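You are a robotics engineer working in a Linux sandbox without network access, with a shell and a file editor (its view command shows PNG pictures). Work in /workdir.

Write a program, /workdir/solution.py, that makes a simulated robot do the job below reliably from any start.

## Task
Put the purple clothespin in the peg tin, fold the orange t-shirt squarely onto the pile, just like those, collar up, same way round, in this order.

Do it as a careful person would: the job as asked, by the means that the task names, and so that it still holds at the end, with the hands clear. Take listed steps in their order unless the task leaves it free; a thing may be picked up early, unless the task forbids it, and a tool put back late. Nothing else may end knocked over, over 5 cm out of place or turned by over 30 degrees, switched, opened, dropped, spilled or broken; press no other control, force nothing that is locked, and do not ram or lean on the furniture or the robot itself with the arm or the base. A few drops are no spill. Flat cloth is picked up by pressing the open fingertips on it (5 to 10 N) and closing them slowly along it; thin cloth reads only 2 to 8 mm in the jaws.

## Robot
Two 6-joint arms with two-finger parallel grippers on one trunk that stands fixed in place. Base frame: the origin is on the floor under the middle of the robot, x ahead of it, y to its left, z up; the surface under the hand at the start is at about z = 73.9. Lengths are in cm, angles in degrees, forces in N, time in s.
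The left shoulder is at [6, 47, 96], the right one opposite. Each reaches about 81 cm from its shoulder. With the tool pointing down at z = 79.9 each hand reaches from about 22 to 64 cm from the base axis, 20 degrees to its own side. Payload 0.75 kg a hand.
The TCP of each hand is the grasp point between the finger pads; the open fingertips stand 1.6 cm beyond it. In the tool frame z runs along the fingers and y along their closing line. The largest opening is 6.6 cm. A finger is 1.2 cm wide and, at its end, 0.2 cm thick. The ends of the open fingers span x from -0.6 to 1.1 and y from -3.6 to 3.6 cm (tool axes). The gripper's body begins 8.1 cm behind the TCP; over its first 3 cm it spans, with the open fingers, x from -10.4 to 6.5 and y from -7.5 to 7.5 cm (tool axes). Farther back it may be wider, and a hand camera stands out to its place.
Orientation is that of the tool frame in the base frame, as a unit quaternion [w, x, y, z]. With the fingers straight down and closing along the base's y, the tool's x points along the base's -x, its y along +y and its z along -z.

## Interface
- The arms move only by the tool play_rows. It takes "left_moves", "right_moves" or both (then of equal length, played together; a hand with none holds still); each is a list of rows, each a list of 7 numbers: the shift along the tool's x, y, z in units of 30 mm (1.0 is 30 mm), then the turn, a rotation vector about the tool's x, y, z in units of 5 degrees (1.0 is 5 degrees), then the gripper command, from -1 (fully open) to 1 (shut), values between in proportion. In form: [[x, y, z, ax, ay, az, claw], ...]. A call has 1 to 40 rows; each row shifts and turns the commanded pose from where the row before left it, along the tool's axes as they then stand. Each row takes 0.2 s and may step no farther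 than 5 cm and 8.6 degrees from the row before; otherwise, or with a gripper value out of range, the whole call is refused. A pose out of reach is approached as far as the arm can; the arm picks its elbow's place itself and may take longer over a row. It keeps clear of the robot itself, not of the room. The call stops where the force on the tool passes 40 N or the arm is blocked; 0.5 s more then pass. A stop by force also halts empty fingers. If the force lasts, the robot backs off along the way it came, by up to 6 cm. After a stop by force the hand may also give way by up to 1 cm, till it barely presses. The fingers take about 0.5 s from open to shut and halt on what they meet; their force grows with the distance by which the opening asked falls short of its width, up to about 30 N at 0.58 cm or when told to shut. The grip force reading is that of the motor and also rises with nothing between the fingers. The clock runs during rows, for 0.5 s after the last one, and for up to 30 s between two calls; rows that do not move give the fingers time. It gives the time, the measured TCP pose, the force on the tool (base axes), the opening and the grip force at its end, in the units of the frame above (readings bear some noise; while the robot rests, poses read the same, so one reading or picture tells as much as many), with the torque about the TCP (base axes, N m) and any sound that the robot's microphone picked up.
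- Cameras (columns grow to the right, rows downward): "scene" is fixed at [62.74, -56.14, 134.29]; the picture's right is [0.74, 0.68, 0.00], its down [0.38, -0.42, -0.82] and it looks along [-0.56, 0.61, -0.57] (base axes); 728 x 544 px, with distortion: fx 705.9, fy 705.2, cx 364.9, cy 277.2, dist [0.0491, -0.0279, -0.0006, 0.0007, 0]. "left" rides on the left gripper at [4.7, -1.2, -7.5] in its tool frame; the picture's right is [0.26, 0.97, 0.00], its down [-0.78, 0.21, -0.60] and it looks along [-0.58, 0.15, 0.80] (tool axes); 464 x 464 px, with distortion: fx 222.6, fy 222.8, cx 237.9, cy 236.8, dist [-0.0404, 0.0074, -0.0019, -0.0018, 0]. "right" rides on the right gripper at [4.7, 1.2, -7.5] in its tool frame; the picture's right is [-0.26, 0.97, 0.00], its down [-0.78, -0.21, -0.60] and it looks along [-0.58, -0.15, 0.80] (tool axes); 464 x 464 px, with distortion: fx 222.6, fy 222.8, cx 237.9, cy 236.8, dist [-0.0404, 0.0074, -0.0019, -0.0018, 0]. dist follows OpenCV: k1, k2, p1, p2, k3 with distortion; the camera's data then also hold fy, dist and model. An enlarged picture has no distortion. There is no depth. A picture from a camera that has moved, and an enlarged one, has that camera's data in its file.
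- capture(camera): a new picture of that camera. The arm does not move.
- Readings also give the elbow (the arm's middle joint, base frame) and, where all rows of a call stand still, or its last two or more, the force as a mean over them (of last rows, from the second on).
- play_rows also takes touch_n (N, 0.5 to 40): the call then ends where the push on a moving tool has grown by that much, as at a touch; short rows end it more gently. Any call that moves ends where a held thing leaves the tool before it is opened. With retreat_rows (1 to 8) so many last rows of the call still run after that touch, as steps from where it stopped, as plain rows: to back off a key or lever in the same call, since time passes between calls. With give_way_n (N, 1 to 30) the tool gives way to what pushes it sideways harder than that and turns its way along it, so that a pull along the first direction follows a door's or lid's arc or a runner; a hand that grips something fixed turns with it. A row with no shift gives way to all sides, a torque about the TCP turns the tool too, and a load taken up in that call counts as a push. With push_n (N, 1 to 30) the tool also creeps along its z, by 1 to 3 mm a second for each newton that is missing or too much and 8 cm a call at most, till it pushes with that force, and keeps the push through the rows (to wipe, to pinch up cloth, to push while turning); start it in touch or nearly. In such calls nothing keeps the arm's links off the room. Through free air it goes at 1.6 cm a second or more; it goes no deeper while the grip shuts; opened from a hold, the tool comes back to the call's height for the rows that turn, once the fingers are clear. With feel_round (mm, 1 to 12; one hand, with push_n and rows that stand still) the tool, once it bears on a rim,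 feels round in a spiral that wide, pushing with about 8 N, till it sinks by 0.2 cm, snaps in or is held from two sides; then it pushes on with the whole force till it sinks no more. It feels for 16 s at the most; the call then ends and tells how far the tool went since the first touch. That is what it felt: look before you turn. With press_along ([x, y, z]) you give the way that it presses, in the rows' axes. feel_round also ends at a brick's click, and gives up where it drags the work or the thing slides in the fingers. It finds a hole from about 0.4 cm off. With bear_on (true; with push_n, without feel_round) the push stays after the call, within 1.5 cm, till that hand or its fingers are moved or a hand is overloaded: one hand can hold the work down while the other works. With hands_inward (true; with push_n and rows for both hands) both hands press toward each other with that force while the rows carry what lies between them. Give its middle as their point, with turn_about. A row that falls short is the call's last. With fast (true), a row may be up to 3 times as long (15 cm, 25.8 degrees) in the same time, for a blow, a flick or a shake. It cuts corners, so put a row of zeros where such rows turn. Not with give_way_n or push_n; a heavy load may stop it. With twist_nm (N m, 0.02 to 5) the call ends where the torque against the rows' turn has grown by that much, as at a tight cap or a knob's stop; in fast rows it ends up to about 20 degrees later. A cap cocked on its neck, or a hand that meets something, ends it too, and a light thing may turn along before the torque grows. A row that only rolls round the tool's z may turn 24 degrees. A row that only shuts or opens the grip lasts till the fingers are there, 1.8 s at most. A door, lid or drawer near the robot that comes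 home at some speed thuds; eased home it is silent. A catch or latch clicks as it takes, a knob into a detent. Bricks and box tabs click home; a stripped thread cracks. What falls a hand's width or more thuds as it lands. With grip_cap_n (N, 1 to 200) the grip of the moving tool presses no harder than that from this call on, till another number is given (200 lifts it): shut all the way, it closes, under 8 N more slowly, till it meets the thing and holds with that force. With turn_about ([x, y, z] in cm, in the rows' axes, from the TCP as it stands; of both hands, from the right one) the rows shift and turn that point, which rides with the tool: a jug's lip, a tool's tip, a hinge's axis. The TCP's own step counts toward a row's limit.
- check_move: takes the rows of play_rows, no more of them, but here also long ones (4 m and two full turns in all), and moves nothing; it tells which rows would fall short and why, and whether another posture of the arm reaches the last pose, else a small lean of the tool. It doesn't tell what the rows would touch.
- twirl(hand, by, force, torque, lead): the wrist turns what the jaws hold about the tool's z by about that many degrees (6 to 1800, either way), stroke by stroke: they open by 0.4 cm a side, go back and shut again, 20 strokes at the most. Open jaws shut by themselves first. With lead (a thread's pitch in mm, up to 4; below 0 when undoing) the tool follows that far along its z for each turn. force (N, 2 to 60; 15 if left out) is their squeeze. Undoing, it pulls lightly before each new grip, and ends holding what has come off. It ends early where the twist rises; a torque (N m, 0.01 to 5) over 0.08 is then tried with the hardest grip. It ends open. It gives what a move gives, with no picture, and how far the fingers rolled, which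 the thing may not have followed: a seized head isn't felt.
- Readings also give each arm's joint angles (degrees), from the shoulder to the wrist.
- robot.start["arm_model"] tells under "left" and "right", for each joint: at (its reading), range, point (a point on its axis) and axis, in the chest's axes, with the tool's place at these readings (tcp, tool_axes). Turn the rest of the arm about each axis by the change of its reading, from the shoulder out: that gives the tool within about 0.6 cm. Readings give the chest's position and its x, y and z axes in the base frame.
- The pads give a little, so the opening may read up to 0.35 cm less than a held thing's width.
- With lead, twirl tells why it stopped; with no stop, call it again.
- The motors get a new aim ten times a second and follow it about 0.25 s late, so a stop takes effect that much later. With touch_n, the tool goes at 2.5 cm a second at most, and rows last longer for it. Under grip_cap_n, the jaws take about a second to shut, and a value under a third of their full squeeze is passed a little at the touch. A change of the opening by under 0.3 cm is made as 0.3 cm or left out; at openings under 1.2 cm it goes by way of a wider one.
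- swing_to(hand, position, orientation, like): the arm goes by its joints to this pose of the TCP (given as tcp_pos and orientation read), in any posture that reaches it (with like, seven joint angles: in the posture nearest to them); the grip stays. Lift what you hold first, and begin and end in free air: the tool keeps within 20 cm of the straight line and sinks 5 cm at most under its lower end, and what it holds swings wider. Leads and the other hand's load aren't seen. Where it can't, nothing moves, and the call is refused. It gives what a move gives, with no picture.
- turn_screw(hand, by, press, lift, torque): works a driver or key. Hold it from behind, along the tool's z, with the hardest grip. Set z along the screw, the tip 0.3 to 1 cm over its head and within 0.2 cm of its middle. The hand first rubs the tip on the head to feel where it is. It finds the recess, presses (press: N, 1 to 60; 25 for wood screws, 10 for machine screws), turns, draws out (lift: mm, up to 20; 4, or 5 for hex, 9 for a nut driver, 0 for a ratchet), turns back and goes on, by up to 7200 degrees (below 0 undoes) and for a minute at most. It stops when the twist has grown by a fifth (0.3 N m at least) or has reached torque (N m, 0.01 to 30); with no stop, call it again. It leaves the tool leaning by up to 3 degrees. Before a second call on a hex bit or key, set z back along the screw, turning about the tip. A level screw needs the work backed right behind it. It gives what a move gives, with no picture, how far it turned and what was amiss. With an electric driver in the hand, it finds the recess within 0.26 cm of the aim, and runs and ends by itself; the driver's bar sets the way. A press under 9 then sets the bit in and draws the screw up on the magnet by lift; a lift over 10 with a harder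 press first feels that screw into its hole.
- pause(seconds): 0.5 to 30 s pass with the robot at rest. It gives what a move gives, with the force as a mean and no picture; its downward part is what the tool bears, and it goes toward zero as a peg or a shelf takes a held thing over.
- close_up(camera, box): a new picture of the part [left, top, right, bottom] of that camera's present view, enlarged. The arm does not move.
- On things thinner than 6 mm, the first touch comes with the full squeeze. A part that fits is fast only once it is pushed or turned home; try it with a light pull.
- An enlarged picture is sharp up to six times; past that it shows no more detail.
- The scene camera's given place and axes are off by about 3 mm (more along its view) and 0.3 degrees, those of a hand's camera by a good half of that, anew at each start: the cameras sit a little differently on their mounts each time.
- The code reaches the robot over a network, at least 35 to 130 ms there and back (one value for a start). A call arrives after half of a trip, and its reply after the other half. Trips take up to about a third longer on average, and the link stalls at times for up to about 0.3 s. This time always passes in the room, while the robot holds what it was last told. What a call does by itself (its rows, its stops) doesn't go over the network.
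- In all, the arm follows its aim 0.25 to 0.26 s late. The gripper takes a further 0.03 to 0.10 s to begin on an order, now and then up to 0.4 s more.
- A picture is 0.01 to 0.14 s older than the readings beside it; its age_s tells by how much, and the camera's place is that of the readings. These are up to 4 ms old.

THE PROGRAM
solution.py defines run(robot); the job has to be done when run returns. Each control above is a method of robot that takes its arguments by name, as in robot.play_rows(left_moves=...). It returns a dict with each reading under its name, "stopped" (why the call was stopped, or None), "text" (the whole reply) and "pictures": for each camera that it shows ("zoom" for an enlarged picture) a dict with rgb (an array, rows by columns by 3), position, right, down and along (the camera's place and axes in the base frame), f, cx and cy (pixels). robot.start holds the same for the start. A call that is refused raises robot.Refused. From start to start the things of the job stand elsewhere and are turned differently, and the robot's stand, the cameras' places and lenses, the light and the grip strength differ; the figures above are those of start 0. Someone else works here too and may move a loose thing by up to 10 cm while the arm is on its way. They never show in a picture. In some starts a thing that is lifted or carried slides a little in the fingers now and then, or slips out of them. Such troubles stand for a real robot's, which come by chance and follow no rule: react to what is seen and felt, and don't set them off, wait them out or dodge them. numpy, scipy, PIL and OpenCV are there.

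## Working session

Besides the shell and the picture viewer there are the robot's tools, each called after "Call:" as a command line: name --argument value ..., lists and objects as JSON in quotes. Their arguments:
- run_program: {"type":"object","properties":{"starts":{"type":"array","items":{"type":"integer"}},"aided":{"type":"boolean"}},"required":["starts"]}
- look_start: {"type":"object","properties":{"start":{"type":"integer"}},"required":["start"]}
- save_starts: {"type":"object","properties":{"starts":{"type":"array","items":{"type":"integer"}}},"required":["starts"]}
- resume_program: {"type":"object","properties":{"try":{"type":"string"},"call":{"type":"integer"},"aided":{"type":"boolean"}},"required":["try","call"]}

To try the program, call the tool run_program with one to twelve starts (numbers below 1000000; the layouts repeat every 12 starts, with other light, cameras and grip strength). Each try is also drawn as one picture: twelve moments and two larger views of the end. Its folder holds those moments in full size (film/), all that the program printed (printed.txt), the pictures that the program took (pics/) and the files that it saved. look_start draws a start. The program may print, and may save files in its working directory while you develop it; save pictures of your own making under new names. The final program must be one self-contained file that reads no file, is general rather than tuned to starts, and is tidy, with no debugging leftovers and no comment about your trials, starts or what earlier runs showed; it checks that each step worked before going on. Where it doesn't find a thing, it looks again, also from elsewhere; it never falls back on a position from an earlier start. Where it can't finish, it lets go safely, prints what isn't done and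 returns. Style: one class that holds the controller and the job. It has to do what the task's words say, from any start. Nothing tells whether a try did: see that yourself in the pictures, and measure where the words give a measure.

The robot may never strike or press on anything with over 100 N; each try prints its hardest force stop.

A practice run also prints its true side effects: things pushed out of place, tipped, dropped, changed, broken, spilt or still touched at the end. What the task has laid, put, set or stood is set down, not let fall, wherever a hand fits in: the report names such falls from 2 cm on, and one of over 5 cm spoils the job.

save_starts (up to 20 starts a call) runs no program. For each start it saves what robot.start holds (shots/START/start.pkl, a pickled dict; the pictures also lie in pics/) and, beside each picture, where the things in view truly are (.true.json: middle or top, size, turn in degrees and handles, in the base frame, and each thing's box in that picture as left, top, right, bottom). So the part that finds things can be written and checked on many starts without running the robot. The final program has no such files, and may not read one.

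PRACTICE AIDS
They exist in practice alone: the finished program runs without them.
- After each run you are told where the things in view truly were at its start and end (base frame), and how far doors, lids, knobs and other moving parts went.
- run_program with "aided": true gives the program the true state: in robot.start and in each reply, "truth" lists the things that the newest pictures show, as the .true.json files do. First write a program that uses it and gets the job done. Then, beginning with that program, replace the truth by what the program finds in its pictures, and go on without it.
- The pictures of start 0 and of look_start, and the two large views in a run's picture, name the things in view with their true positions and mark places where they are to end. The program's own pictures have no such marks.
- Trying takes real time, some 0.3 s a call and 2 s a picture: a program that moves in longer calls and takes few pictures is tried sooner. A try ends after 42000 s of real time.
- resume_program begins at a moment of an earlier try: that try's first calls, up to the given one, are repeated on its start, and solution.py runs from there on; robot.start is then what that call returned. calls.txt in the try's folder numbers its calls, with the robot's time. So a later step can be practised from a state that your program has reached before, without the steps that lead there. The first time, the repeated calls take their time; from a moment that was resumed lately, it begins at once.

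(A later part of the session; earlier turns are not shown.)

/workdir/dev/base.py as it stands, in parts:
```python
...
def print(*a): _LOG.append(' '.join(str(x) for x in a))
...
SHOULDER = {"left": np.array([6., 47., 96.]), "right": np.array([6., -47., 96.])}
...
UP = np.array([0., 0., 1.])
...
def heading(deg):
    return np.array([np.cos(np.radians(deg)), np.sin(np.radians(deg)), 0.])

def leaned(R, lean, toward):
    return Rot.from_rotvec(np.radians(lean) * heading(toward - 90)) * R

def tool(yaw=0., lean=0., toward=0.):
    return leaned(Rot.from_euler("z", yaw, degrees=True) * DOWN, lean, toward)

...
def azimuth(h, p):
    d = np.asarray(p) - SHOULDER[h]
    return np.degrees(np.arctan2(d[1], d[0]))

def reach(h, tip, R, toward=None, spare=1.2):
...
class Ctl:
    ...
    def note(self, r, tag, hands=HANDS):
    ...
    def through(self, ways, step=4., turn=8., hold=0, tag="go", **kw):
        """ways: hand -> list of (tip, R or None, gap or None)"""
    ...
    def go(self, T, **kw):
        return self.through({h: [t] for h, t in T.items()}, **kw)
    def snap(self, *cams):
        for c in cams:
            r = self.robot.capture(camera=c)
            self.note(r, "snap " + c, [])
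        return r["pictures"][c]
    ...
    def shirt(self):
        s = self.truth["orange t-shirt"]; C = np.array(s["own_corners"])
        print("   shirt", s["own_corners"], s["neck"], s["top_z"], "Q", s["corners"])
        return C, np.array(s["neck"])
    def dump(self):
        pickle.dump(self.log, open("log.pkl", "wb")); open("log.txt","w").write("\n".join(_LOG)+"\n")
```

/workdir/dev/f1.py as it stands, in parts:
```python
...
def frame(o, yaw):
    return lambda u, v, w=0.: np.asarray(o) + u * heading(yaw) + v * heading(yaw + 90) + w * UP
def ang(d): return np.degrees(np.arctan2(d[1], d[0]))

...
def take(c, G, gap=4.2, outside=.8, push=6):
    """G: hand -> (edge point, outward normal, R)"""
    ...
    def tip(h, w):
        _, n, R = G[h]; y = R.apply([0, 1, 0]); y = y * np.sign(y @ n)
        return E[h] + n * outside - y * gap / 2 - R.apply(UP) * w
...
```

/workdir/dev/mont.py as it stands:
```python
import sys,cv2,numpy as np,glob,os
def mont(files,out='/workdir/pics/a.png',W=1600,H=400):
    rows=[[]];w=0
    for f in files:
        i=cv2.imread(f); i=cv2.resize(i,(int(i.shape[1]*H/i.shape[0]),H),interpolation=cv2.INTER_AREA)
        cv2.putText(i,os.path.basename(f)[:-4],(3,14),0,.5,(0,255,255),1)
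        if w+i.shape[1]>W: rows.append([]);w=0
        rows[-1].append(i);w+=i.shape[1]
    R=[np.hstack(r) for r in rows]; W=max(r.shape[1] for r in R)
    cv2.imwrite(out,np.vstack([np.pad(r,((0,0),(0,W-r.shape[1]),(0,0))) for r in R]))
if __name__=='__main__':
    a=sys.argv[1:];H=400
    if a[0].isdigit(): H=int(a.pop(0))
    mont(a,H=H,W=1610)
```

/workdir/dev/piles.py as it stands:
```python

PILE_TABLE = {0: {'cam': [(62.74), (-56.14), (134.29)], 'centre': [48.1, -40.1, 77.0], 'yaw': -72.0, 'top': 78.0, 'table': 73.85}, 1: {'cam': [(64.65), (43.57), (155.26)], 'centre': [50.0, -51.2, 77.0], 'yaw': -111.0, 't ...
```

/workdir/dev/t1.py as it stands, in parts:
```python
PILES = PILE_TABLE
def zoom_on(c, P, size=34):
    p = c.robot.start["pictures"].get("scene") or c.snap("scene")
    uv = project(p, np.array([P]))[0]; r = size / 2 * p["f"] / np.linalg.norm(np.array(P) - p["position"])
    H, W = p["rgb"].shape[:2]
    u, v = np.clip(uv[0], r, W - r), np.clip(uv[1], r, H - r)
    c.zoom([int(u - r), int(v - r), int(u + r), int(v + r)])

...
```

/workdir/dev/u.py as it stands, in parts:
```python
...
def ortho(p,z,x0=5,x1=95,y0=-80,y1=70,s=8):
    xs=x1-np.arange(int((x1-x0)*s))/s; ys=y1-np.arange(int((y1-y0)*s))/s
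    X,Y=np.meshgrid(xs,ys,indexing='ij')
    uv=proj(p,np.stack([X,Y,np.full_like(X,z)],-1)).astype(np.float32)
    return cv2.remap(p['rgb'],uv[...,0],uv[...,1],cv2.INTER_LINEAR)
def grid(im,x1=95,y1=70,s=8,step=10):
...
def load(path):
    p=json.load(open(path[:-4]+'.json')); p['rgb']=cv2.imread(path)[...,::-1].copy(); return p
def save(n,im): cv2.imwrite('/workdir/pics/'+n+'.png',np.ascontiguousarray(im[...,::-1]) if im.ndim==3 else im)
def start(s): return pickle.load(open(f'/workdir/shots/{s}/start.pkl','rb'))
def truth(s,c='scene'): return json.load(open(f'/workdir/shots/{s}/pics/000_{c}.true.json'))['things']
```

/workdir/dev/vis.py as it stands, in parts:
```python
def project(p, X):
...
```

View /workdir/pics/a.png

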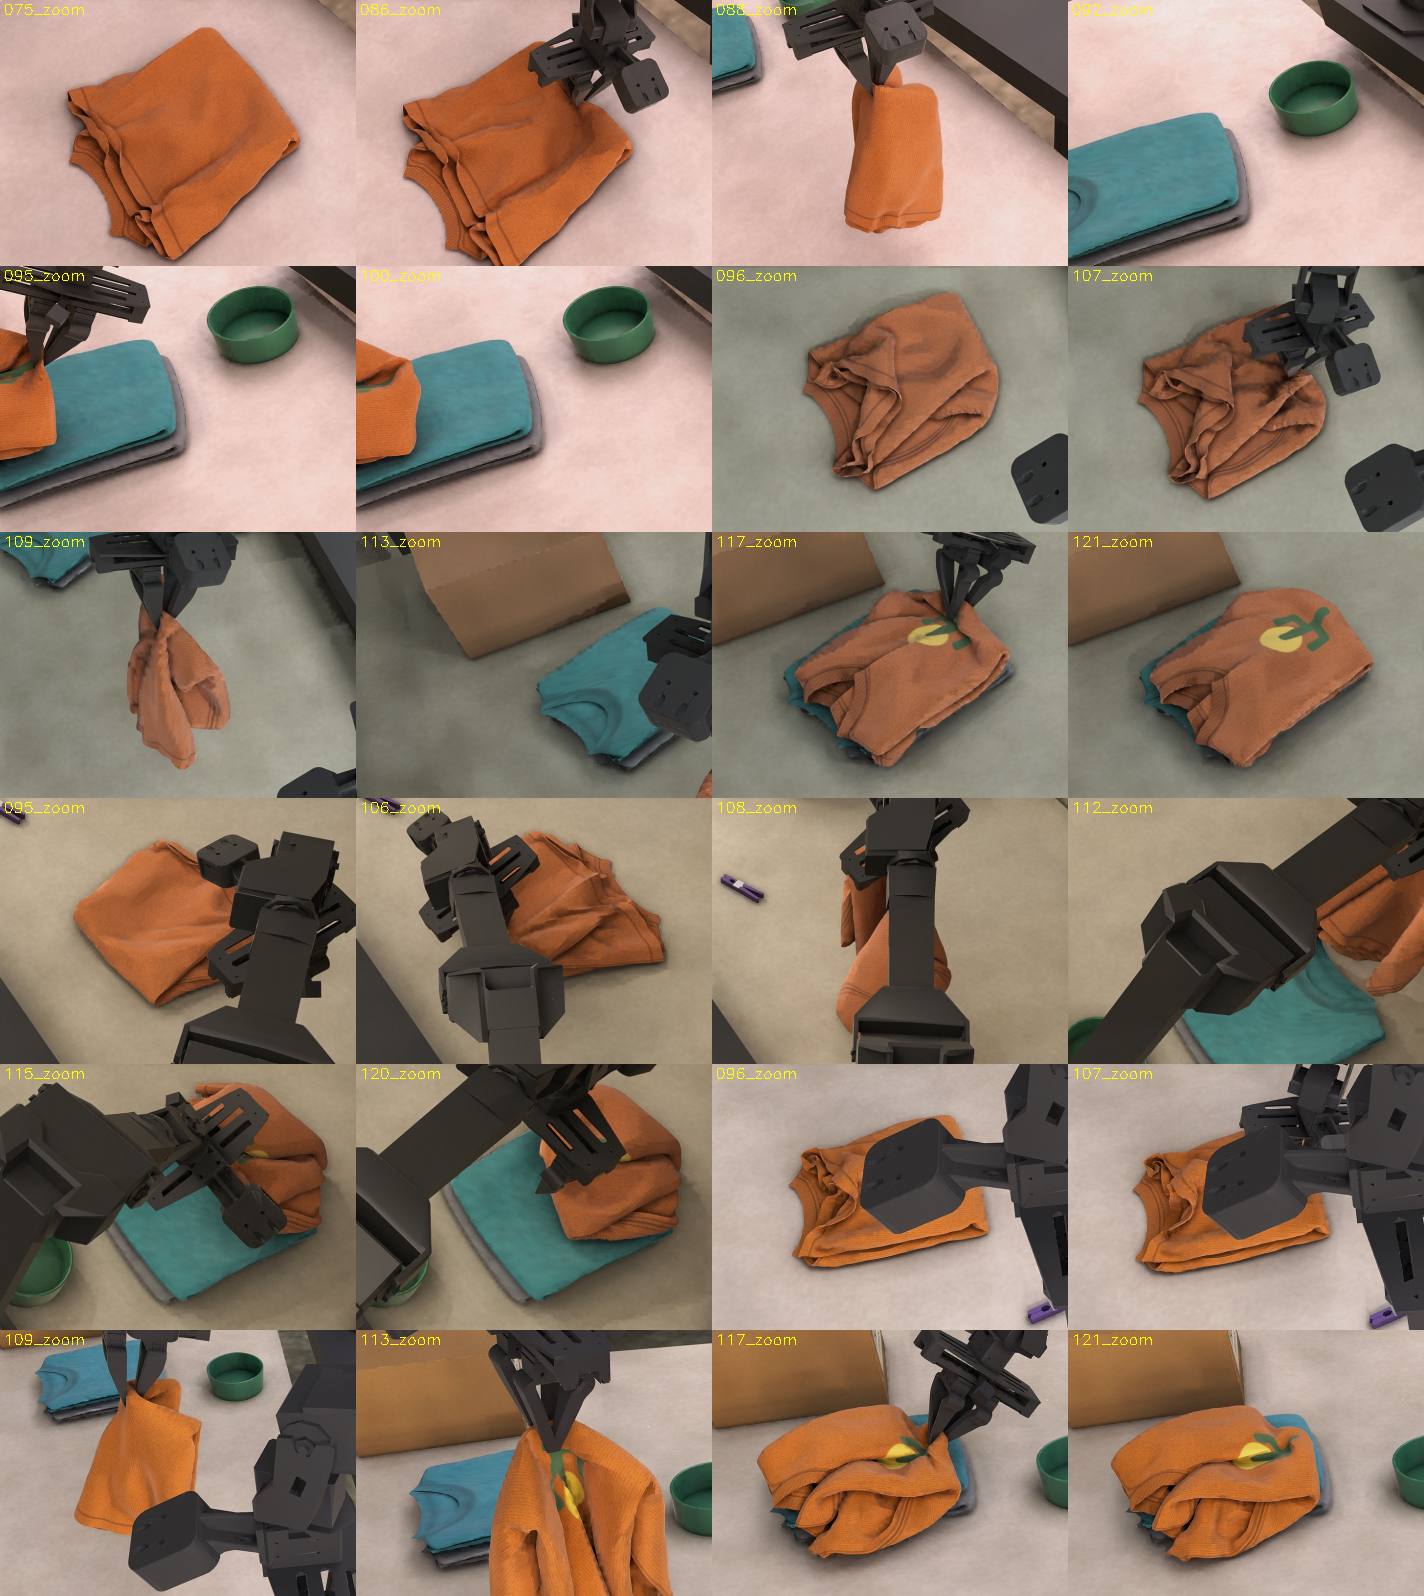

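```bash
cd /workdir && grep -A1 -E "^[0-9]+ (release|go|lay|carry|up)" runs/009_start1/log.txt | tail -28 | cut -c1-150; grep shirt runs/009_start1/log.txt | sed 's/.*Q//' ; python3 -c "
import pickle
L=pickle.load(open('runs/009_start1/log.pkl','rb'))
for tag,r,c in L:
    if tag=='lay': print(r['right_joint angles'], r['text'][-300:])
import sys; sys.path.insert(0,'dev')
from u import *
print([j['range'] for j in start(1)['arm_model']['right']['joints']] if 'joints' in start(1)['arm_model']['right'] else start(1)['arm_model']['right'])
"; nproc; free -g | head -2; python3 -c "import mujoco"; which gcc g++ cc clang; python3 -c "import numba"
```

```text
39 go t=54.2 w=343 
    l p=[37.93 24.87 92.46] d=[-0.07 -0.13  0.46] dr=[-1.8  0.   0.5] lean=2 F=[2.0, -0.6, 0.3] gap=1.6 g=0.1
--
44 go t=59.4 w=364 
    l p=[30.76  3.91 76.18] d=[ 0.36 -0.26  1.47] dr=[-1.5 -0.2  0.2] lean=35 F=[-1.3, 1.9, 0.9] gap=4.39 g=0.1
--
64 release t=83.0 w=589 
    l p=[55.31  5.5  81.51] d=[-0.16 -1.19 -1.34] dr=[-1.1  1.  -0.4] lean=37 F=[2.4, -1.3, -1.7] gap=2.24 g=0.1
--
65 go t=86.4 w=591 
    l p=[30.27 34.3  99.14] d=[ 0.27 -0.7  -0.86] dr=[-2.3 -0.2 -0.8] lean=2 F=[0.3, -1.5, -1.2] gap=2.24 g=0.0
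--
71 go t=90.6 w=607 
    r p=[36.41 -0.75 75.46] d=[0.48 0.1  0.06] dr=[ 0.3 -0.4  0.2] lean=15 F=[1.0, 0.0, 0.8] gap=6.12 g=0.2
--
78 up t=101.2 w=714 
    r p=[42.13 -1.49 99.38] d=[-0.26  0.52 -2.47] dr=[-1.4  1.2  0.3] lean=12 F=[1.6, 1.8, -0.9] gap=0.34 g=32.7
--
81 carry t=109.2 w=803 
    r p=[ 61.96 -55.67  99.1 ] d=[-0.17  0.19  0.1 ] dr=[ 2.8 -0.   0.6] lean=19 F=[-3.6, 0.7, -2.2] gap=0.31 g=33.1
--
84 lay t=112.7 w=864 
    r p=[ 49.78 -51.12  84.69] d=[ 7.25 -2.79  4.69] dr=[ 4.8  6.  -0.4] lean=38 F=[3.7, -0.5, -0.7] gap=0.31 g=33.3
--
87 release t=114.5 w=894 
    r p=[ 47.08 -50.02  85.74] d=[ 2.03 -0.67 -7.68] dr=[0.4 0.  0.1] lean=38 F=[1.8, 0.5, -0.5] gap=3.54 g=0.1
88 go t=117.7 w=903 
    r p=[ 36.45 -46.06  99.8 ] d=[-0.48  0.13 -0.2 ] dr=[ 0.2  0.2 -0.4] lean=0 F=[-0.5, 0.3, -0.9] gap=6.6 g=0.1
 [[22.4, -25.9, 74.0], [56.4, -37.1, 74.1], [60.1, 13.3, 74.1], [24.9, 7.3, 74.1]]
 [[27.2, -13.0, 74.0], [62.4, -19.1, 74.1], [58.4, 30.3, 78.9], [26.3, 18.0, 74.2]]
 [[27.3, -13.0, 74.0], [62.8, -18.6, 74.0], [66.5, 16.4, 74.5], [26.1, 11.9, 74.0]]
 [[27.5, -13.3, 74.0], [62.8, -18.6, 74.0], [66.6, 16.4, 74.5], [26.0, 11.1, 75.4]]
 [[27.5, -13.3, 74.0], [62.8, -18.6, 74.0], [66.6, 16.4, 74.5], [26.0, 11.1, 75.4]]
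 [[60.9, -27.5, 78.7], [70.8, 3.0, 74.5], [30.9, 8.5, 74.0], [26.8, -18.8, 74.0]]
 [[69.6, -13.8, 74.2], [70.9, 2.6, 74.5], [30.9, 8.5, 74.0], [28.0, -15.3, 74.9]]
 [[69.6, -13.8, 74.2], [70.9, 2.6, 74.5], [30.9, 8.5, 74.0], [27.3, -14.1, 75.3]]
 [[69.6, -13.8, 74.2], [70.9, 2.6, 74.5], [30.9, 8.5, 74.0], [27.3, -14.1, 75.3]]
 [[24.4, -11.8, 95.0], [56.4, -9.8, 74.0], [56.7, 4.9, 74.6], [26.7, 12.1, 94.5]]
 [[54.5, -11.3, 74.2], [56.7, 4.9, 74.6], [36.0, 9.1, 76.5], [32.8, -10.2, 75.8]]
 [[50.1, -15.4, 77.0], [55.2, 8.4, 76.3], [37.0, 9.0, 75.1], [34.0, -10.1, 77.0]]
 [[51.9, -16.9, 74.0], [55.4, 8.8, 74.6], [36.8, 8.9, 75.0], [34.2, -10.4, 76.7]]
 [[51.9, -16.9, 74.0], [55.4, 8.8, 74.6], [36.8, 8.9, 75.0], [34.2, -10.4, 76.7]]
 [[41.7, -10.1, 87.1], [51.2, -0.2, 83.0], [42.0, 5.1, 79.5], [36.3, -6.7, 95.5]]
 [[59.8, -62.6, 79.5], [66.2, -61.4, 95.1], [64.7, -47.2, 95.6], [55.5, -52.0, 81.7]]
 [[58.5, -64.0, 79.4], [66.9, -54.4, 77.0], [53.9, -44.3, 80.0], [48.5, -52.5, 86.1]]
 [[59.0, -64.1, 79.6], [66.6, -52.2, 77.9], [54.2, -44.3, 78.9], [48.3, -51.7, 83.4]]
[0.2, 10.9, 0.0, 128.0, -67.2, 12.3, 175.4] t of reach, approached as far as the arm can: row 13 (row 13: joint 6 at its end (1 is at the shoulder); short by 1.7 cm and 2.0 degrees)
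right joints allow a turn about the tool's z of: [0.0, -350.0]
chest position: [0.01, -0.0, 95.98]
chest axes: [[1.0, 0.0, 0.0], [0.0, 1.0, 0.0], [0.0, 0.0, 1.0]]
{'at': [15.14, 4.88, 0.0, 92.66, 0.06, 83.71, 15.03], 'range': [[-175.0, 175.0], [-104.0, 70.0], [0.0, 0.0], [2.0, 178.0], [-175.0, 175.0], [-105.0, 126.0], [-175.0, 175.0]], 'point': [[6.0, -47.0, -4.8], [6.0, -47.0, 0.0], [6.0, -47.0, 0.0], [14.19, -44.78, 29.39], [33.33, -39.61, 26.76], [42.9, -37.02, 25.45], [42.67, -37.07, 14.98]], 'axis': [[0.0, 0.0, 1.0], [-0.2612, 0.9653, 0.0], [0.0, 0.0, 0.0], [-0.2612, 0.9653, 0.0], [0.957, 0.2589, -0.1312], [-0.261, 0.9653, 0.0011], [-0.0213, -0.0047, -0.9998]], 'slides': [False, False, False, False, False, False, False], 'tcp': [42.48, -37.11, 5.48], 'tool_axes': [[-0.9998, -0.001, 0.0205], [-0.0011, 1.0, -0.0046], [-0.0205, -0.0047, -0.9998]]}
2
               total        used        free      shared  buff/cache   available
Mem:               3           0           3           0           0           3which: no gcc in (/usr/local/sbin:/usr/local/bin:/usr/sbin:/usr/bin:/sbin:/bin)
which: no g++ in (/usr/local/sbin:/usr/local/bin:/usr/sbin:/usr/bin:/sbin:/bin)
which: no cc in (/usr/local/sbin:/usr/local/bin:/usr/sbin:/usr/bin:/sbin:/bin)
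which: no clang in (/usr/local/sbin:/usr/local/bin:/usr/sbin:/usr/bin:/sbin:/bin)
Traceback (most recent call last):
  File "<string>", line 1, in <module>
    import numba
ModuleNotFoundError: No module named 'numba'
```

```bash
cd /workdir && cat >> dev/t1.py <<'E'

def prep(c):
    p = c.snap("scene"); c.robot.start["pictures"]["scene"] = p
    k = min(PILES, key=lambda k: np.linalg.norm(np.array(PILES[k]["cam"]) - p["position"]))
    pile = PILES[k]; z = pile["table"]
    C, N = c.shirt()
    Q = np.array(c.truth["orange t-shirt"]["corners"]); Q = Q[np.argsort(Q[:, 0])]
    o = Q[:2].mean(0); o[2] = z; yaw = ang(N - o)
    return pile, o, yaw
E
cat > dev/x1.py <<'E'

def exp(c):
    h = "right"
    c.go({"left": ([25, 50, 100], tool())})
    pile, o, yaw = prep(c); F = frame(o, yaw)
    R = reach(h, F(2, 0), leaned(tool(yaw + 90), 10, yaw))
    take(c, {h: (F(0, 0), heading(yaw + 180), R)}, gap=4.6, outside=1.2)
    zoom_on(c, F(8, 0))
    def at(u, v, w, y=0): return F(u, v, w), reach(h, F(u, v, w), tool(yaw + 90 + y))
    for way in [[at(1, 0, 5), at(-3, 0, 7)], [at(-1, 0, 12)], [at(4, 0, 14)], [at(12, 0, 14)], [at(20, -1, 12, -5)], [at(27, -3, 7, -10)], [at(30, -5, 2, -10)]]:
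        c.through({h: way}, step=2, tag="roll", hold=1)
        zoom_on(c, c.cmd[h][0] * [.5, .5, .5] + F(10, 0, 0) * .5, 32); c.shirt()

def run(robot):
    c = Ctl(robot)
    try: exp(c)
    finally: c.dump()
E
cat > dev/mk.sh <<'E'
cd /workdir; cat dev/base.py dev/vis.py dev/f1.py dev/piles.py dev/t1.py dev/$1.py > solution.py; python3 -c "import solution"
E
sh dev/mk.sh x1
```

```text
(no output)
```

Call:
resume_program --try "009_start1" --call 65 --aided true

```text
start 1: the program ran to its end; ended at 111 s after 25 calls; force stops 0; side effects: yard tee is still touched; picture: runs/010_start1/film.png
truly, at the start (base frame, cm): purple clothespin middle [29.1, 24.8, 74.3], turned 60.0 degrees; peg tin top [26.7, -49.7, 74.3], turned -179.0 degrees; orange t-shirt middle [46.8, -11.0, 74.1], its own corners (two of the hem, then the upper outer ends) [[22.4, -25.9, 74.0], [24.9, 7.3, 74.1], [60.1, 13.3, 74.1], [56.4, -37.1, 74.1]], the middle of its top edge [67.0, -12.5, 74.0], 100% lying open; folded child t-shirt middle [50.0, -51.2, 77.0], turned -111.0 degrees; folded child t-shirt middle [49.9, -50.8, 74.8], turned -113.0 degrees; peg tin middle [26.7, -49.7, 75.9], turned -89.0 degrees; clothespin jaw middle [29.9, 24.5, 74.3], turned to -0.0 degrees (shut 0.0, open 14.0)
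truly, at the end (base frame, cm): purple clothespin middle [29.1, 24.8, 74.3], turned 60.0 degrees; peg tin top [26.7, -49.7, 74.3], turned -179.0 degrees; orange t-shirt middle [57.0, -6.2, 75.7], its own corners (two of the hem, then the upper outer ends) [[44.6, -17.6, 74.0], [56.8, 6.9, 74.0], [52.6, -9.6, 75.0], [57.5, -0.6, 74.7]], the middle of its top edge [51.3, -4.7, 74.0], 25% lying open; clothespin jaw middle [29.9, 24.5, 74.3], turned to -0.0 degrees (shut 0.0, open 14.0); folded child t-shirt middle [49.9, -50.8, 74.8], turned -113.0 degrees; folded child t-shirt middle [50.0, -51.2, 77.0], turned -111.0 degrees
truly, parts that move: clothespin jaw turns from 0 (shut) to 14 (open) degrees: -0 at the start, -0 to -0 on the way, -0 at the end
```

```bash
cd /workdir; python3 dev/mont.py 300 runs/010_start1/pics/*zoom*.png; grep -E "RES|!!|stop" runs/010_start1/log.txt; grep shirt runs/010_start1/log.txt | sed 's/.*Q//'
```

```text
RES [('right', 0.34, 32.5)]
 [[51.9, -16.9, 74.0], [55.4, 8.8, 74.6], [36.8, 8.9, 75.0], [34.2, -10.4, 76.7]]
 [[47.9, -17.5, 74.1], [51.5, 8.2, 75.4], [32.6, 7.4, 76.2], [31.3, -10.5, 79.6]]
 [[31.1, -9.7, 85.5], [43.1, -17.3, 74.1], [48.5, 8.7, 75.1], [32.3, 7.0, 82.3]]
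 [[38.1, -15.6, 75.0], [41.0, -17.1, 74.0], [48.0, 9.0, 74.8], [35.5, 6.1, 85.0]]
 [[41.0, -17.0, 74.0], [49.6, 8.9, 74.7], [43.4, 8.7, 77.2], [38.9, -15.2, 76.0]]
 [[52.3, -13.8, 83.9], [55.7, 7.5, 74.6], [50.4, 8.7, 78.1], [41.8, -16.1, 74.5]]
 [[60.1, -16.5, 78.0], [59.1, 4.8, 76.7], [53.7, 8.2, 75.9], [44.8, -17.6, 74.0]]
 [[62.1, -18.0, 75.5], [61.0, 4.3, 75.9], [56.5, 8.1, 75.1], [44.6, -17.6, 74.0]]
```

View /workdir/pics/a.png

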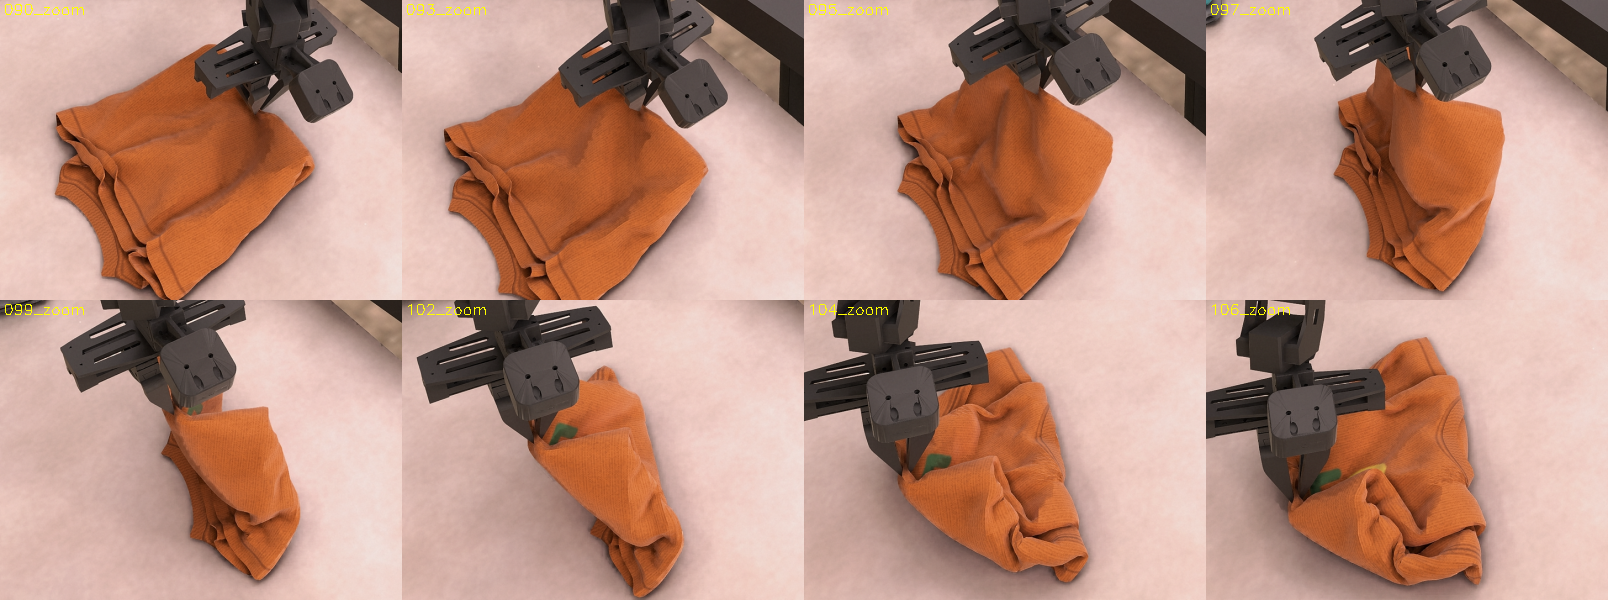

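```bash
cd /workdir && cat >> dev/t1.py <<'E'

def tow_path(p0, a0, p1, a1, ell=9., run=18., k=.4, ds=2.):
    """hand places and headings; the trailing part runs along a smooth curve"""
    A = p0 - ell * heading(a0); E = p1 - ell * heading(a1); B = E - run * heading(a1)
    d = np.linalg.norm((B - A)[:2]) * k; t = np.linspace(0, 1, 200)[:, None]
    P = (1 - t) ** 3 * A + 3 * t * (1 - t) ** 2 * (A + d * heading(a0)) + 3 * t * t * (1 - t) * (B - d * heading(a1)) + t ** 3 * B
    P = np.r_[P, B + (E - B) * t[1:]]; P[:, 2] = 0
    T = np.gradient(P, axis=0); T /= np.linalg.norm(T, axis=1)[:, None]
    H = P + ell * T; a = np.degrees(np.unwrap(np.arctan2(T[:, 1], T[:, 0]))); a += 360 * np.round((a0 - a[0]) / 360)
    s = np.r_[0, np.cumsum(np.linalg.norm(np.diff(H, axis=0), axis=1))]
    i = np.searchsorted(s, np.linspace(0, s[-1] - 1e-6, int(s[-1] / ds) + 1))
    return H[i], a[i], s[-1] - s[i]

def observe(c, P):
    d = azimuth("left", P); tip = np.array(P) - 30 * heading(d) + UP * 22
    c.go({"left": (tip, reach("left", tip, leaned(tool(d), 10, d)), 6.6)}, hold=2)
    r = c.robot.close_up(camera="left", box=[100, 70, 370, 340]); c.note(r, "zoom", []); c.shirt()

def rel(c, pile):
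    th = pile["yaw"] + 90; M = np.array([heading(th), heading(th + 90), UP]).T; s = c.truth["orange t-shirt"]; o = np.array([*pile["centre"][:2], pile["top"]])
    print("REL Q", ((np.array(s["corners"]) - o) @ M).round(1).tolist(), "neck", ((np.array(s["neck"]) - o) @ M).round(1), "top", round(s["top_z"] - pile["top"], 1))
E
cat > dev/x2.py <<'E'

def exp(c):
    h = "right"
    c.go({"left": ([25, 50, 100], tool())})
    pile, o, yaw = prep(c); F = frame(o, yaw); z = o[2]
    R = reach(h, F(11, -10), leaned(tool(yaw), 8, yaw + 90))
    take(c, {h: (F(10.5, -11), heading(yaw - 90), R)}, gap=5.2, outside=1.2)
    zoom_on(c, F(10, -3))
    th = pile["yaw"] + 90; G = frame([*pile["centre"][:2], pile["top"]], th)
    H, a, left = tow_path(c.cmd[h][0], yaw - 90, G(0, -6.5), th - 90, run=15)
    W = np.minimum(2 + (left[0] - left) * .7, np.interp(left, [0, 6, 100], [6, 10, 10]))
    way = [(p + UP * (z + w), reach(h, p + UP * (z + w), tool(y + 90))) for p, y, w in zip(H, a, W)]
    cuts = [1] + [int(np.argmin(abs(left - x))) for x in (36, 26, 16, 8)] + [len(way)]
    for i, j in zip(cuts, cuts[1:]):
        c.through({h: way[i:j]}, step=3, tag="tow")
        zoom_on(c, c.cmd[h][0] - 5 * heading(a[j - 1]) - 5 * UP, 34); c.shirt()
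    c.snap(h)
    p = c.cmd[h][0]
    c.through({h: [(p, None, 2.5), (p - heading(th + 90) * 3,), (p - heading(th + 90) * 3.5 + UP * 8,)]}, step=1.5, tag="release")
    c.go({h: (G(-14, -8, 22), leaned(tool(th), 0, th), 6.6)})
    zoom_on(c, G(0, 0, 0)); c.snap(h); observe(c, G(0, 0)); rel(c, pile)

def run(robot):
    c = Ctl(robot)
    try: exp(c)
    finally: c.dump()
E
sh dev/mk.sh x2
```

```text
(no output)
```

Call:
resume_program --try "009_start1" --call 65 --aided true

```text
start 1: the program ran to its end; ended at 118 s after 28 calls; force stops 0; side effects: none; picture: runs/011_start1/film.png
truly, at the start (base frame, cm): purple clothespin middle [29.1, 24.8, 74.3], turned 60.0 degrees; peg tin top [26.7, -49.7, 74.3], turned -179.0 degrees; orange t-shirt middle [46.8, -11.0, 74.1], its own corners (two of the hem, then the upper outer ends) [[22.4, -25.9, 74.0], [24.9, 7.3, 74.1], [60.1, 13.3, 74.1], [56.4, -37.1, 74.1]], the middle of its top edge [67.0, -12.5, 74.0], 100% lying open; folded child t-shirt middle [50.0, -51.2, 77.0], turned -111.0 degrees; folded child t-shirt middle [49.9, -50.8, 74.8], turned -113.0 degrees; peg tin middle [26.7, -49.7, 75.9], turned -89.0 degrees; clothespin jaw middle [29.9, 24.5, 74.3], turned to -0.0 degrees (shut 0.0, open 14.0)
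truly, at the end (base frame, cm): purple clothespin middle [29.1, 24.8, 74.3], turned 60.0 degrees; peg tin top [26.7, -49.7, 74.3], turned -179.0 degrees; orange t-shirt middle [49.9, -40.5, 76.8], its own corners (two of the hem, then the upper outer ends) [[53.2, -63.1, 78.2], [57.7, -33.2, 75.4], [56.5, -38.9, 74.4], [49.5, -35.3, 76.4]], the middle of its top edge [59.6, -29.1, 74.0], 40% lying open; peg tin middle [26.7, -49.7, 75.9], turned -89.0 degrees; folded child t-shirt middle [50.0, -51.2, 77.0], turned -111.0 degrees; folded child t-shirt middle [49.9, -50.8, 74.8], turned -113.0 degrees; rag carton middle [59.8, -83.2, 79.8], turned -89.0 degrees
truly, parts that move: clothespin jaw turns from 0 (shut) to 14 (open) degrees: -0 at the start, -0 to -0 on the way, -0 at the end
```

```bash
cd /workdir; R=$(ls -d runs/* | tail -1); python3 dev/mont.py 300 $R/pics/*zoom*.png $(ls $R/pics/*right.png | tail -3); grep -E "RES|!!|stop|REL" $R/log.txt; grep shirt $R/log.txt | sed 's/.*Q//'
```

```text
RES [('right', 0.41, 32.5)]
REL Q [[7.3, -10.0, 0.2], [6.6, 22.9, -3.8], [-7.3, 27.7, -3.5], [-3.9, -6.6, 1.0]] neck [ 1.  24.1 -4. ] top 3.3
 [[51.9, -16.9, 74.0], [55.4, 8.8, 74.6], [36.8, 8.9, 75.0], [34.2, -10.4, 76.7]]
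 [[48.5, -26.4, 78.8], [62.4, -21.2, 80.3], [51.4, 1.2, 74.5], [36.7, -11.1, 76.2]]
 [[65.6, -35.9, 80.8], [63.9, -11.2, 74.7], [49.4, -4.1, 74.5], [40.1, -21.1, 75.4]]
 [[58.5, -46.7, 79.1], [66.1, -19.6, 74.8], [53.6, -9.3, 74.5], [40.6, -23.6, 75.2]]
 [[54.1, -53.1, 78.8], [66.1, -24.4, 74.1], [54.8, -15.0, 74.5], [40.1, -27.8, 75.2]]
 [[52.9, -62.3, 78.2], [64.4, -32.2, 74.2], [53.1, -22.8, 74.5], [44.7, -55.8, 79.6]]
 [[53.2, -63.1, 78.2], [64.4, -32.2, 74.2], [53.1, -22.7, 74.5], [44.0, -56.0, 79.0]]
```

View /workdir/pics/a.png

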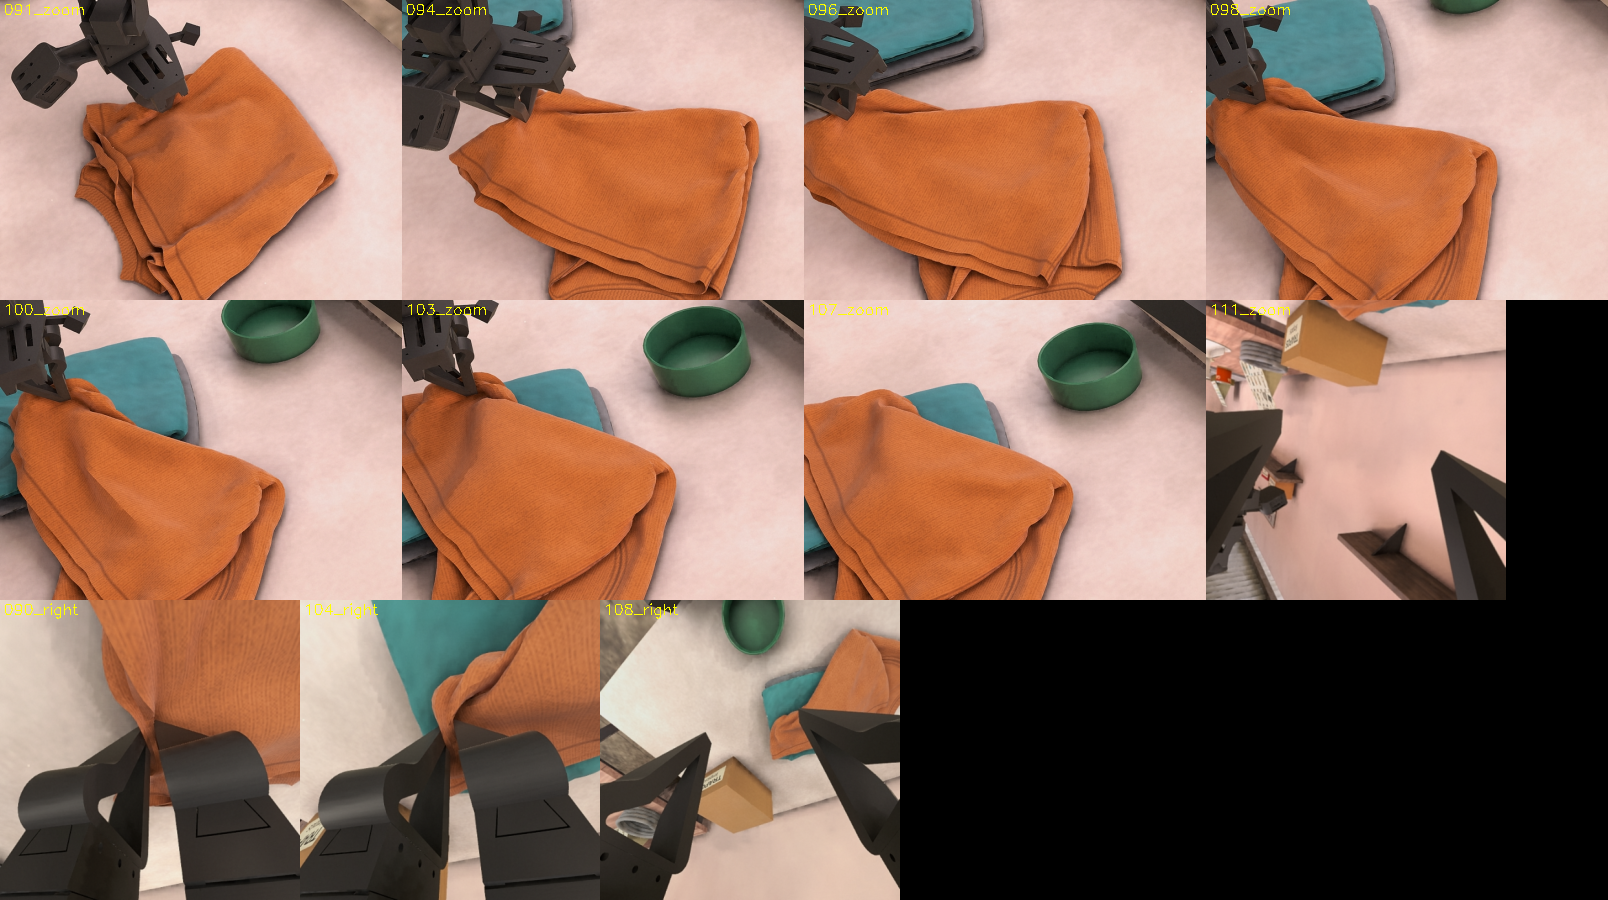

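```bash
cd /workdir && python3 - <<'E'
s=open('dev/t1.py').read()
s=s.replace('''tip = np.array(P) - 30 * heading(d) + UP * 22
    c.go({"left": (tip, reach("left", tip, leaned(tool(d), 10, d)), 6.6)}, hold=2)
    r = c.robot.close_up(camera="left", box=[100, 70, 370, 340])''','''tip = SHOULDER["left"] + 60 * heading(d); tip[2] = 104
    c.go({"left": (tip, reach("left", tip, tool(d)), 6.6)}, hold=2)
    p = c.snap("left"); u, v = project(p, np.array([P]))[0]; k = 20 * p["f"] / np.linalg.norm(P - p["position"]); u, v = np.clip([u, v], k, 463 - k)
    r = c.robot.close_up(camera="left", box=[int(u - k), int(v - k), int(u + k), int(v + k)])''')
open('dev/t1.py','w').write(s)
E
cat > dev/x3.py <<'E'

def exp(c):
    h = "right"
    c.go({"left": ([25, 50, 100], tool())})
    pile, o, yaw = prep(c); F = frame(o, yaw); z = o[2]
    c.go({h: ([35, -15, 92], tool(0))})
    R = reach(h, F(2, 0), leaned(tool(yaw - 90), 10, yaw))
    take(c, {h: (F(0, 0), heading(yaw + 180), R)}, gap=4.6, outside=1.2)
    zoom_on(c, F(10, -3))
    th = pile["yaw"] + 90; G = frame([*pile["centre"][:2], pile["top"]], th)
    H, a, left = tow_path(c.cmd[h][0], yaw + 180, G(7.5, 0), th, run=5, ell=9)
    W = np.minimum(2 + (left[0] - left) * 1., np.interp(left, [0, 8, 100], [6, 11, 10]))
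    way = [(p + UP * (z + w), reach(h, p + UP * (z + w), tool(y + 90))) for p, y, w in zip(H, a, W)]
    cuts = [1] + [int(np.argmin(abs(left - x))) for x in (60, 40, 26, 16, 8)] + [len(way)]
    for i, j in zip(cuts, cuts[1:]):
        c.through({h: way[i:j]}, step=3, tag="tow")
        zoom_on(c, c.cmd[h][0] - 5 * heading(a[j - 1]) - 5 * UP, 34); c.shirt()
    c.snap(h)
    p = c.cmd[h][0]
    c.through({h: [(p, None, 2.5), (p + heading(th) * 3,), (p + heading(th) * 3.5 + UP * 8,)]}, step=1.5, tag="release")
    c.go({h: (G(-20, 0, 22), leaned(tool(th), 25, th + 180), 6.6)})
    zoom_on(c, G(0, 0, 0)); c.snap(h); observe(c, G(0, 0)); rel(c, pile)

def run(robot):
    c = Ctl(robot)
    try: exp(c)
    finally: c.dump()
E
sh dev/mk.sh x3
cat > dev/show.sh <<'E'
cd /workdir; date; R=${1:-$(ls -d runs/* | tail -1)}; python3 dev/mont.py 300 $R/pics/*zoom*.png $(ls $R/pics/*right.png | tail -2); grep -E "RES|!!|stop|REL|short" $R/log.txt | cut -c1-220
E
```

```text
(no output)
```

Call:
resume_program --try "009_start1" --call 65 --aided true

```text
start 1: the program ran to its end; ended at 124 s after 32 calls; force stops 0; side effects: none; picture: runs/012_start1/film.png
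truly, at the start (base frame, cm): purple clothespin middle [29.1, 24.8, 74.3], turned 60.0 degrees; peg tin top [26.7, -49.7, 74.3], turned -179.0 degrees; orange t-shirt middle [46.8, -11.0, 74.1], its own corners (two of the hem, then the upper outer ends) [[22.4, -25.9, 74.0], [24.9, 7.3, 74.1], [60.1, 13.3, 74.1], [56.4, -37.1, 74.1]], the middle of its top edge [67.0, -12.5, 74.0], 100% lying open; folded child t-shirt middle [50.0, -51.2, 77.0], turned -111.0 degrees; folded child t-shirt middle [49.9, -50.8, 74.8], turned -113.0 degrees; peg tin middle [26.7, -49.7, 75.9], turned -89.0 degrees; clothespin jaw middle [29.9, 24.5, 74.3], turned to -0.0 degrees (shut 0.0, open 14.0)
truly, at the end (base frame, cm): purple clothespin middle [29.1, 24.8, 74.3], turned 60.0 degrees; peg tin top [26.7, -49.7, 74.3], turned -179.0 degrees; orange t-shirt middle [47.7, -50.4, 79.2], its own corners (two of the hem, then the upper outer ends) [[43.0, -35.5, 74.2], [35.1, -57.8, 77.5], [46.0, -45.2, 78.6], [45.6, -54.9, 81.7]], the middle of its top edge [38.0, -49.0, 75.6], 30% lying open; peg tin middle [26.7, -49.7, 75.9], turned -89.0 degrees; folded child t-shirt middle [50.0, -51.2, 77.0], turned -111.0 degrees; folded child t-shirt middle [49.9, -50.8, 74.8], turned -113.0 degrees; clothespin jaw middle [29.9, 24.5, 74.3], turned to -0.0 degrees (shut 0.0, open 14.0)
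truly, parts that move: clothespin jaw turns from 0 (shut) to 14 (open) degrees: -0 at the start, -0 to -0 on the way, -0 at the end
```

```bash
sh /workdir/dev/show.sh
```

```text
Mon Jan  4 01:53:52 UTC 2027
RES [('right', 0.31, 32.7)]
REL Q [[5.0, -8.5, 1.2], [5.4, 10.2, 1.5], [-12.2, 12.1, -3.8], [-11.2, -12.3, -0.1]] neck [-12.   -2.2  -2.4] top 4.7
```

View /workdir/pics/a.png

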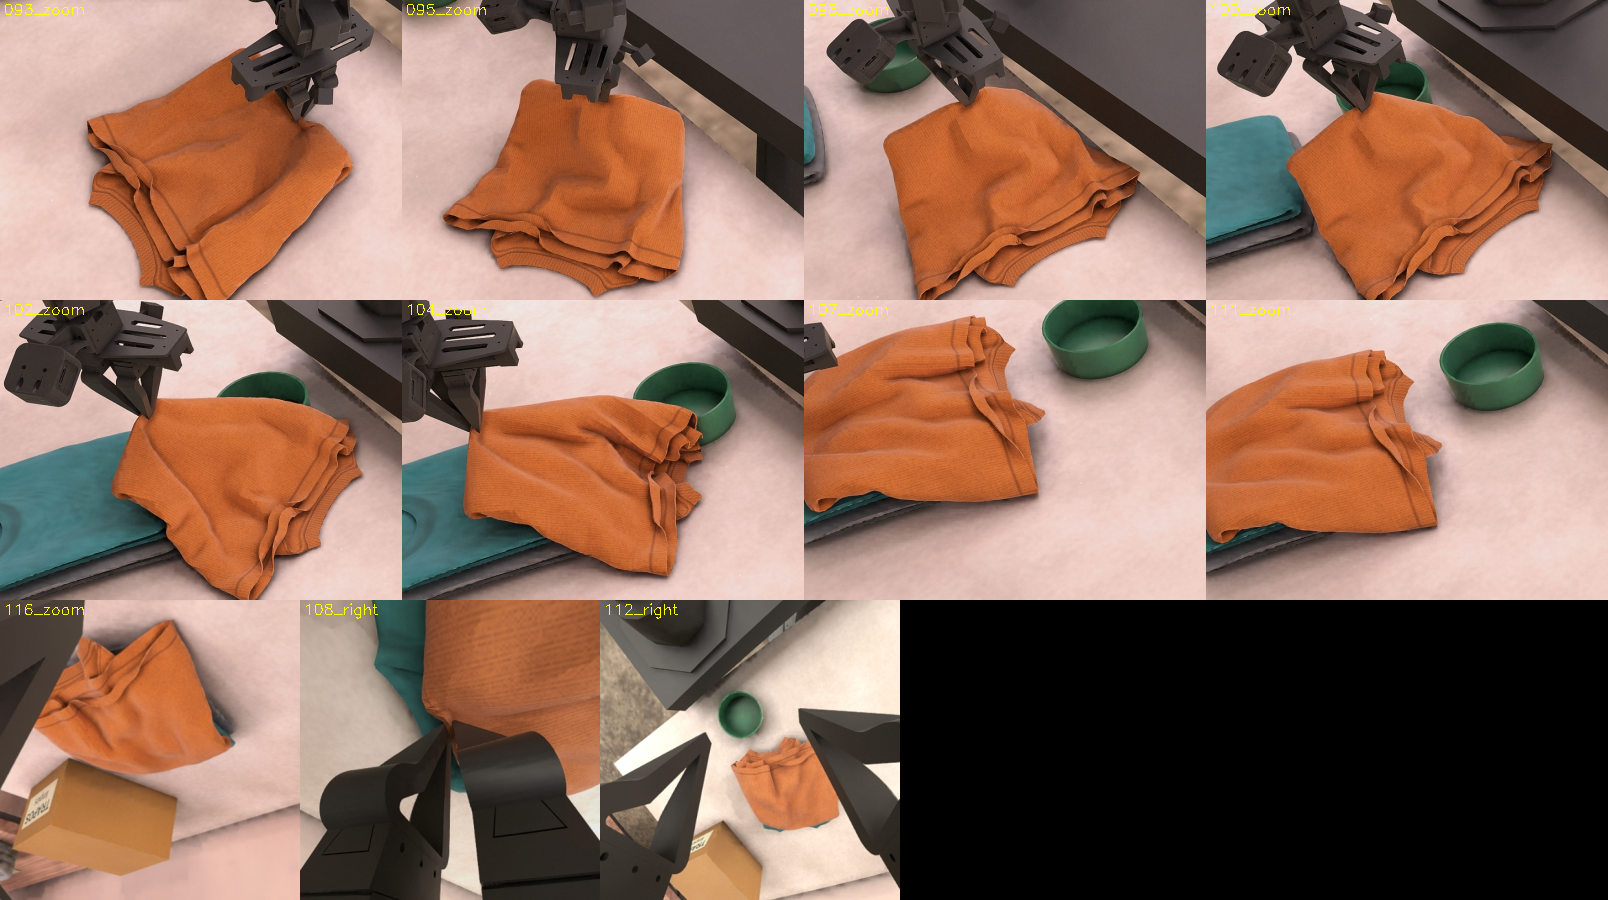

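```bash
cd /workdir && cat > dev/top.py <<'E'
import sys; sys.path.insert(0,'/workdir/dev')
from u import *
import glob,os
def logs(run): return pickle.load(open(f'/workdir/runs/{run}/log.pkl','rb'))
def tops(run,which=None,s=6,box=(15,78,-32,32)):
    L=logs(run); out=[]; st=int(run.split('start')[1])
    z=[t for t in truth(st%12) if 'orange' in t['name']][0]['own_corners'][0][2]+.4
    S=[(i+1,r['pictures']['scene']) for i,(tag,r,c) in enumerate(L) if tag=='snap scene']
    for k,(i,p) in enumerate(S):
        if which is None or k in which:
            im=grid(ortho(p,z,*box,s=s),box[1],box[3],s); cv2.putText(im,f'{run} {i}',(100,im.shape[0]-5),0,.5,(0,255,255)); out.append(im)
    return out
def sheet(ims,n=4,name='a'):
    H=max(i.shape[0] for i in ims);W=max(i.shape[1] for i in ims)
    ims=[np.pad(i if i.ndim==3 else np.dstack([i]*3),((0,H-i.shape[0]),(0,W-i.shape[1]),(0,0))) for i in ims]
    ims+= [np.zeros_like(ims[0])]*(-len(ims)%n)
    save(name,np.vstack([np.hstack(ims[i:i+n]) for i in range(0,len(ims),n)]))
if __name__=='__main__':
    w=eval(sys.argv[1]); sheet(sum([tops(r,w) for r in sys.argv[2:]],[]))
E
python3 dev/top.py "[0,2,3,5]" 009_start1 009_start6; python3 dev/mont.py 260 runs/009_start{6,7,10}/pics/00[4-9]_left.png; mv pics/a.png pics/b.png;  python3 dev/top.py "[0,2,3,5]" 009_start1 009_start6; grep -A2 -E '^[0-9]+ (close|drag|fold)' runs/009_start1/log.txt | cut -c1-60 | head -24
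```

```text
9 close t=11.6 w=36 
    l p=[57.86 11.86 74.09] d=[ 0.04 -1.02 -0.39] dr=[-1.1 -
    r p=[27.18  6.38 74.03] d=[ 0.89 -0.13 -0.12] dr=[-0.3 -
--
13 drag t=16.0 w=74 
    l p=[56.48 28.67 78.3 ] d=[-0.4  -0.6  -2.47] dr=[-0.7  
    r p=[28.48 17.77 75.41] d=[ 1.   -0.31 -0.71] dr=[-0.9 -
--
15 fold t=20.7 w=119 
    l p=[60.1   6.37 76.67] d=[0.77 0.49 1.62] dr=[ 0.2 -1.1
    r p=[28.07 11.85 74.46] d=[-0.06 -0.1  -0.59] dr=[-0.5 -
--
29 close t=40.6 w=226 
    r p=[ 61.56 -16.71  74.33] d=[1.17 0.85 0.07] dr=[ 2.  -
    l p=[ 29.73 -11.54  74.16] d=[ 0.91 -0.18 -0.41] dr=[-0.
--
33 drag t=44.4 w=257 
    r p=[ 58.9  -26.45  78.81] d=[ 0.43  0.18 -1.96] dr=[1.1
    l p=[ 29.1  -17.09  75.58] d=[ 0.74  0.43 -0.54] dr=[ 0.
--
35 fold t=49.3 w=311 
    r p=[60.34 -3.7  76.7 ] d=[ 1.05 -0.57  1.65] dr=[ 0.2 -
    l p=[ 28.82 -11.3   74.16] d=[ 0.24  0.05 -0.89] dr=[ 0.
--
```

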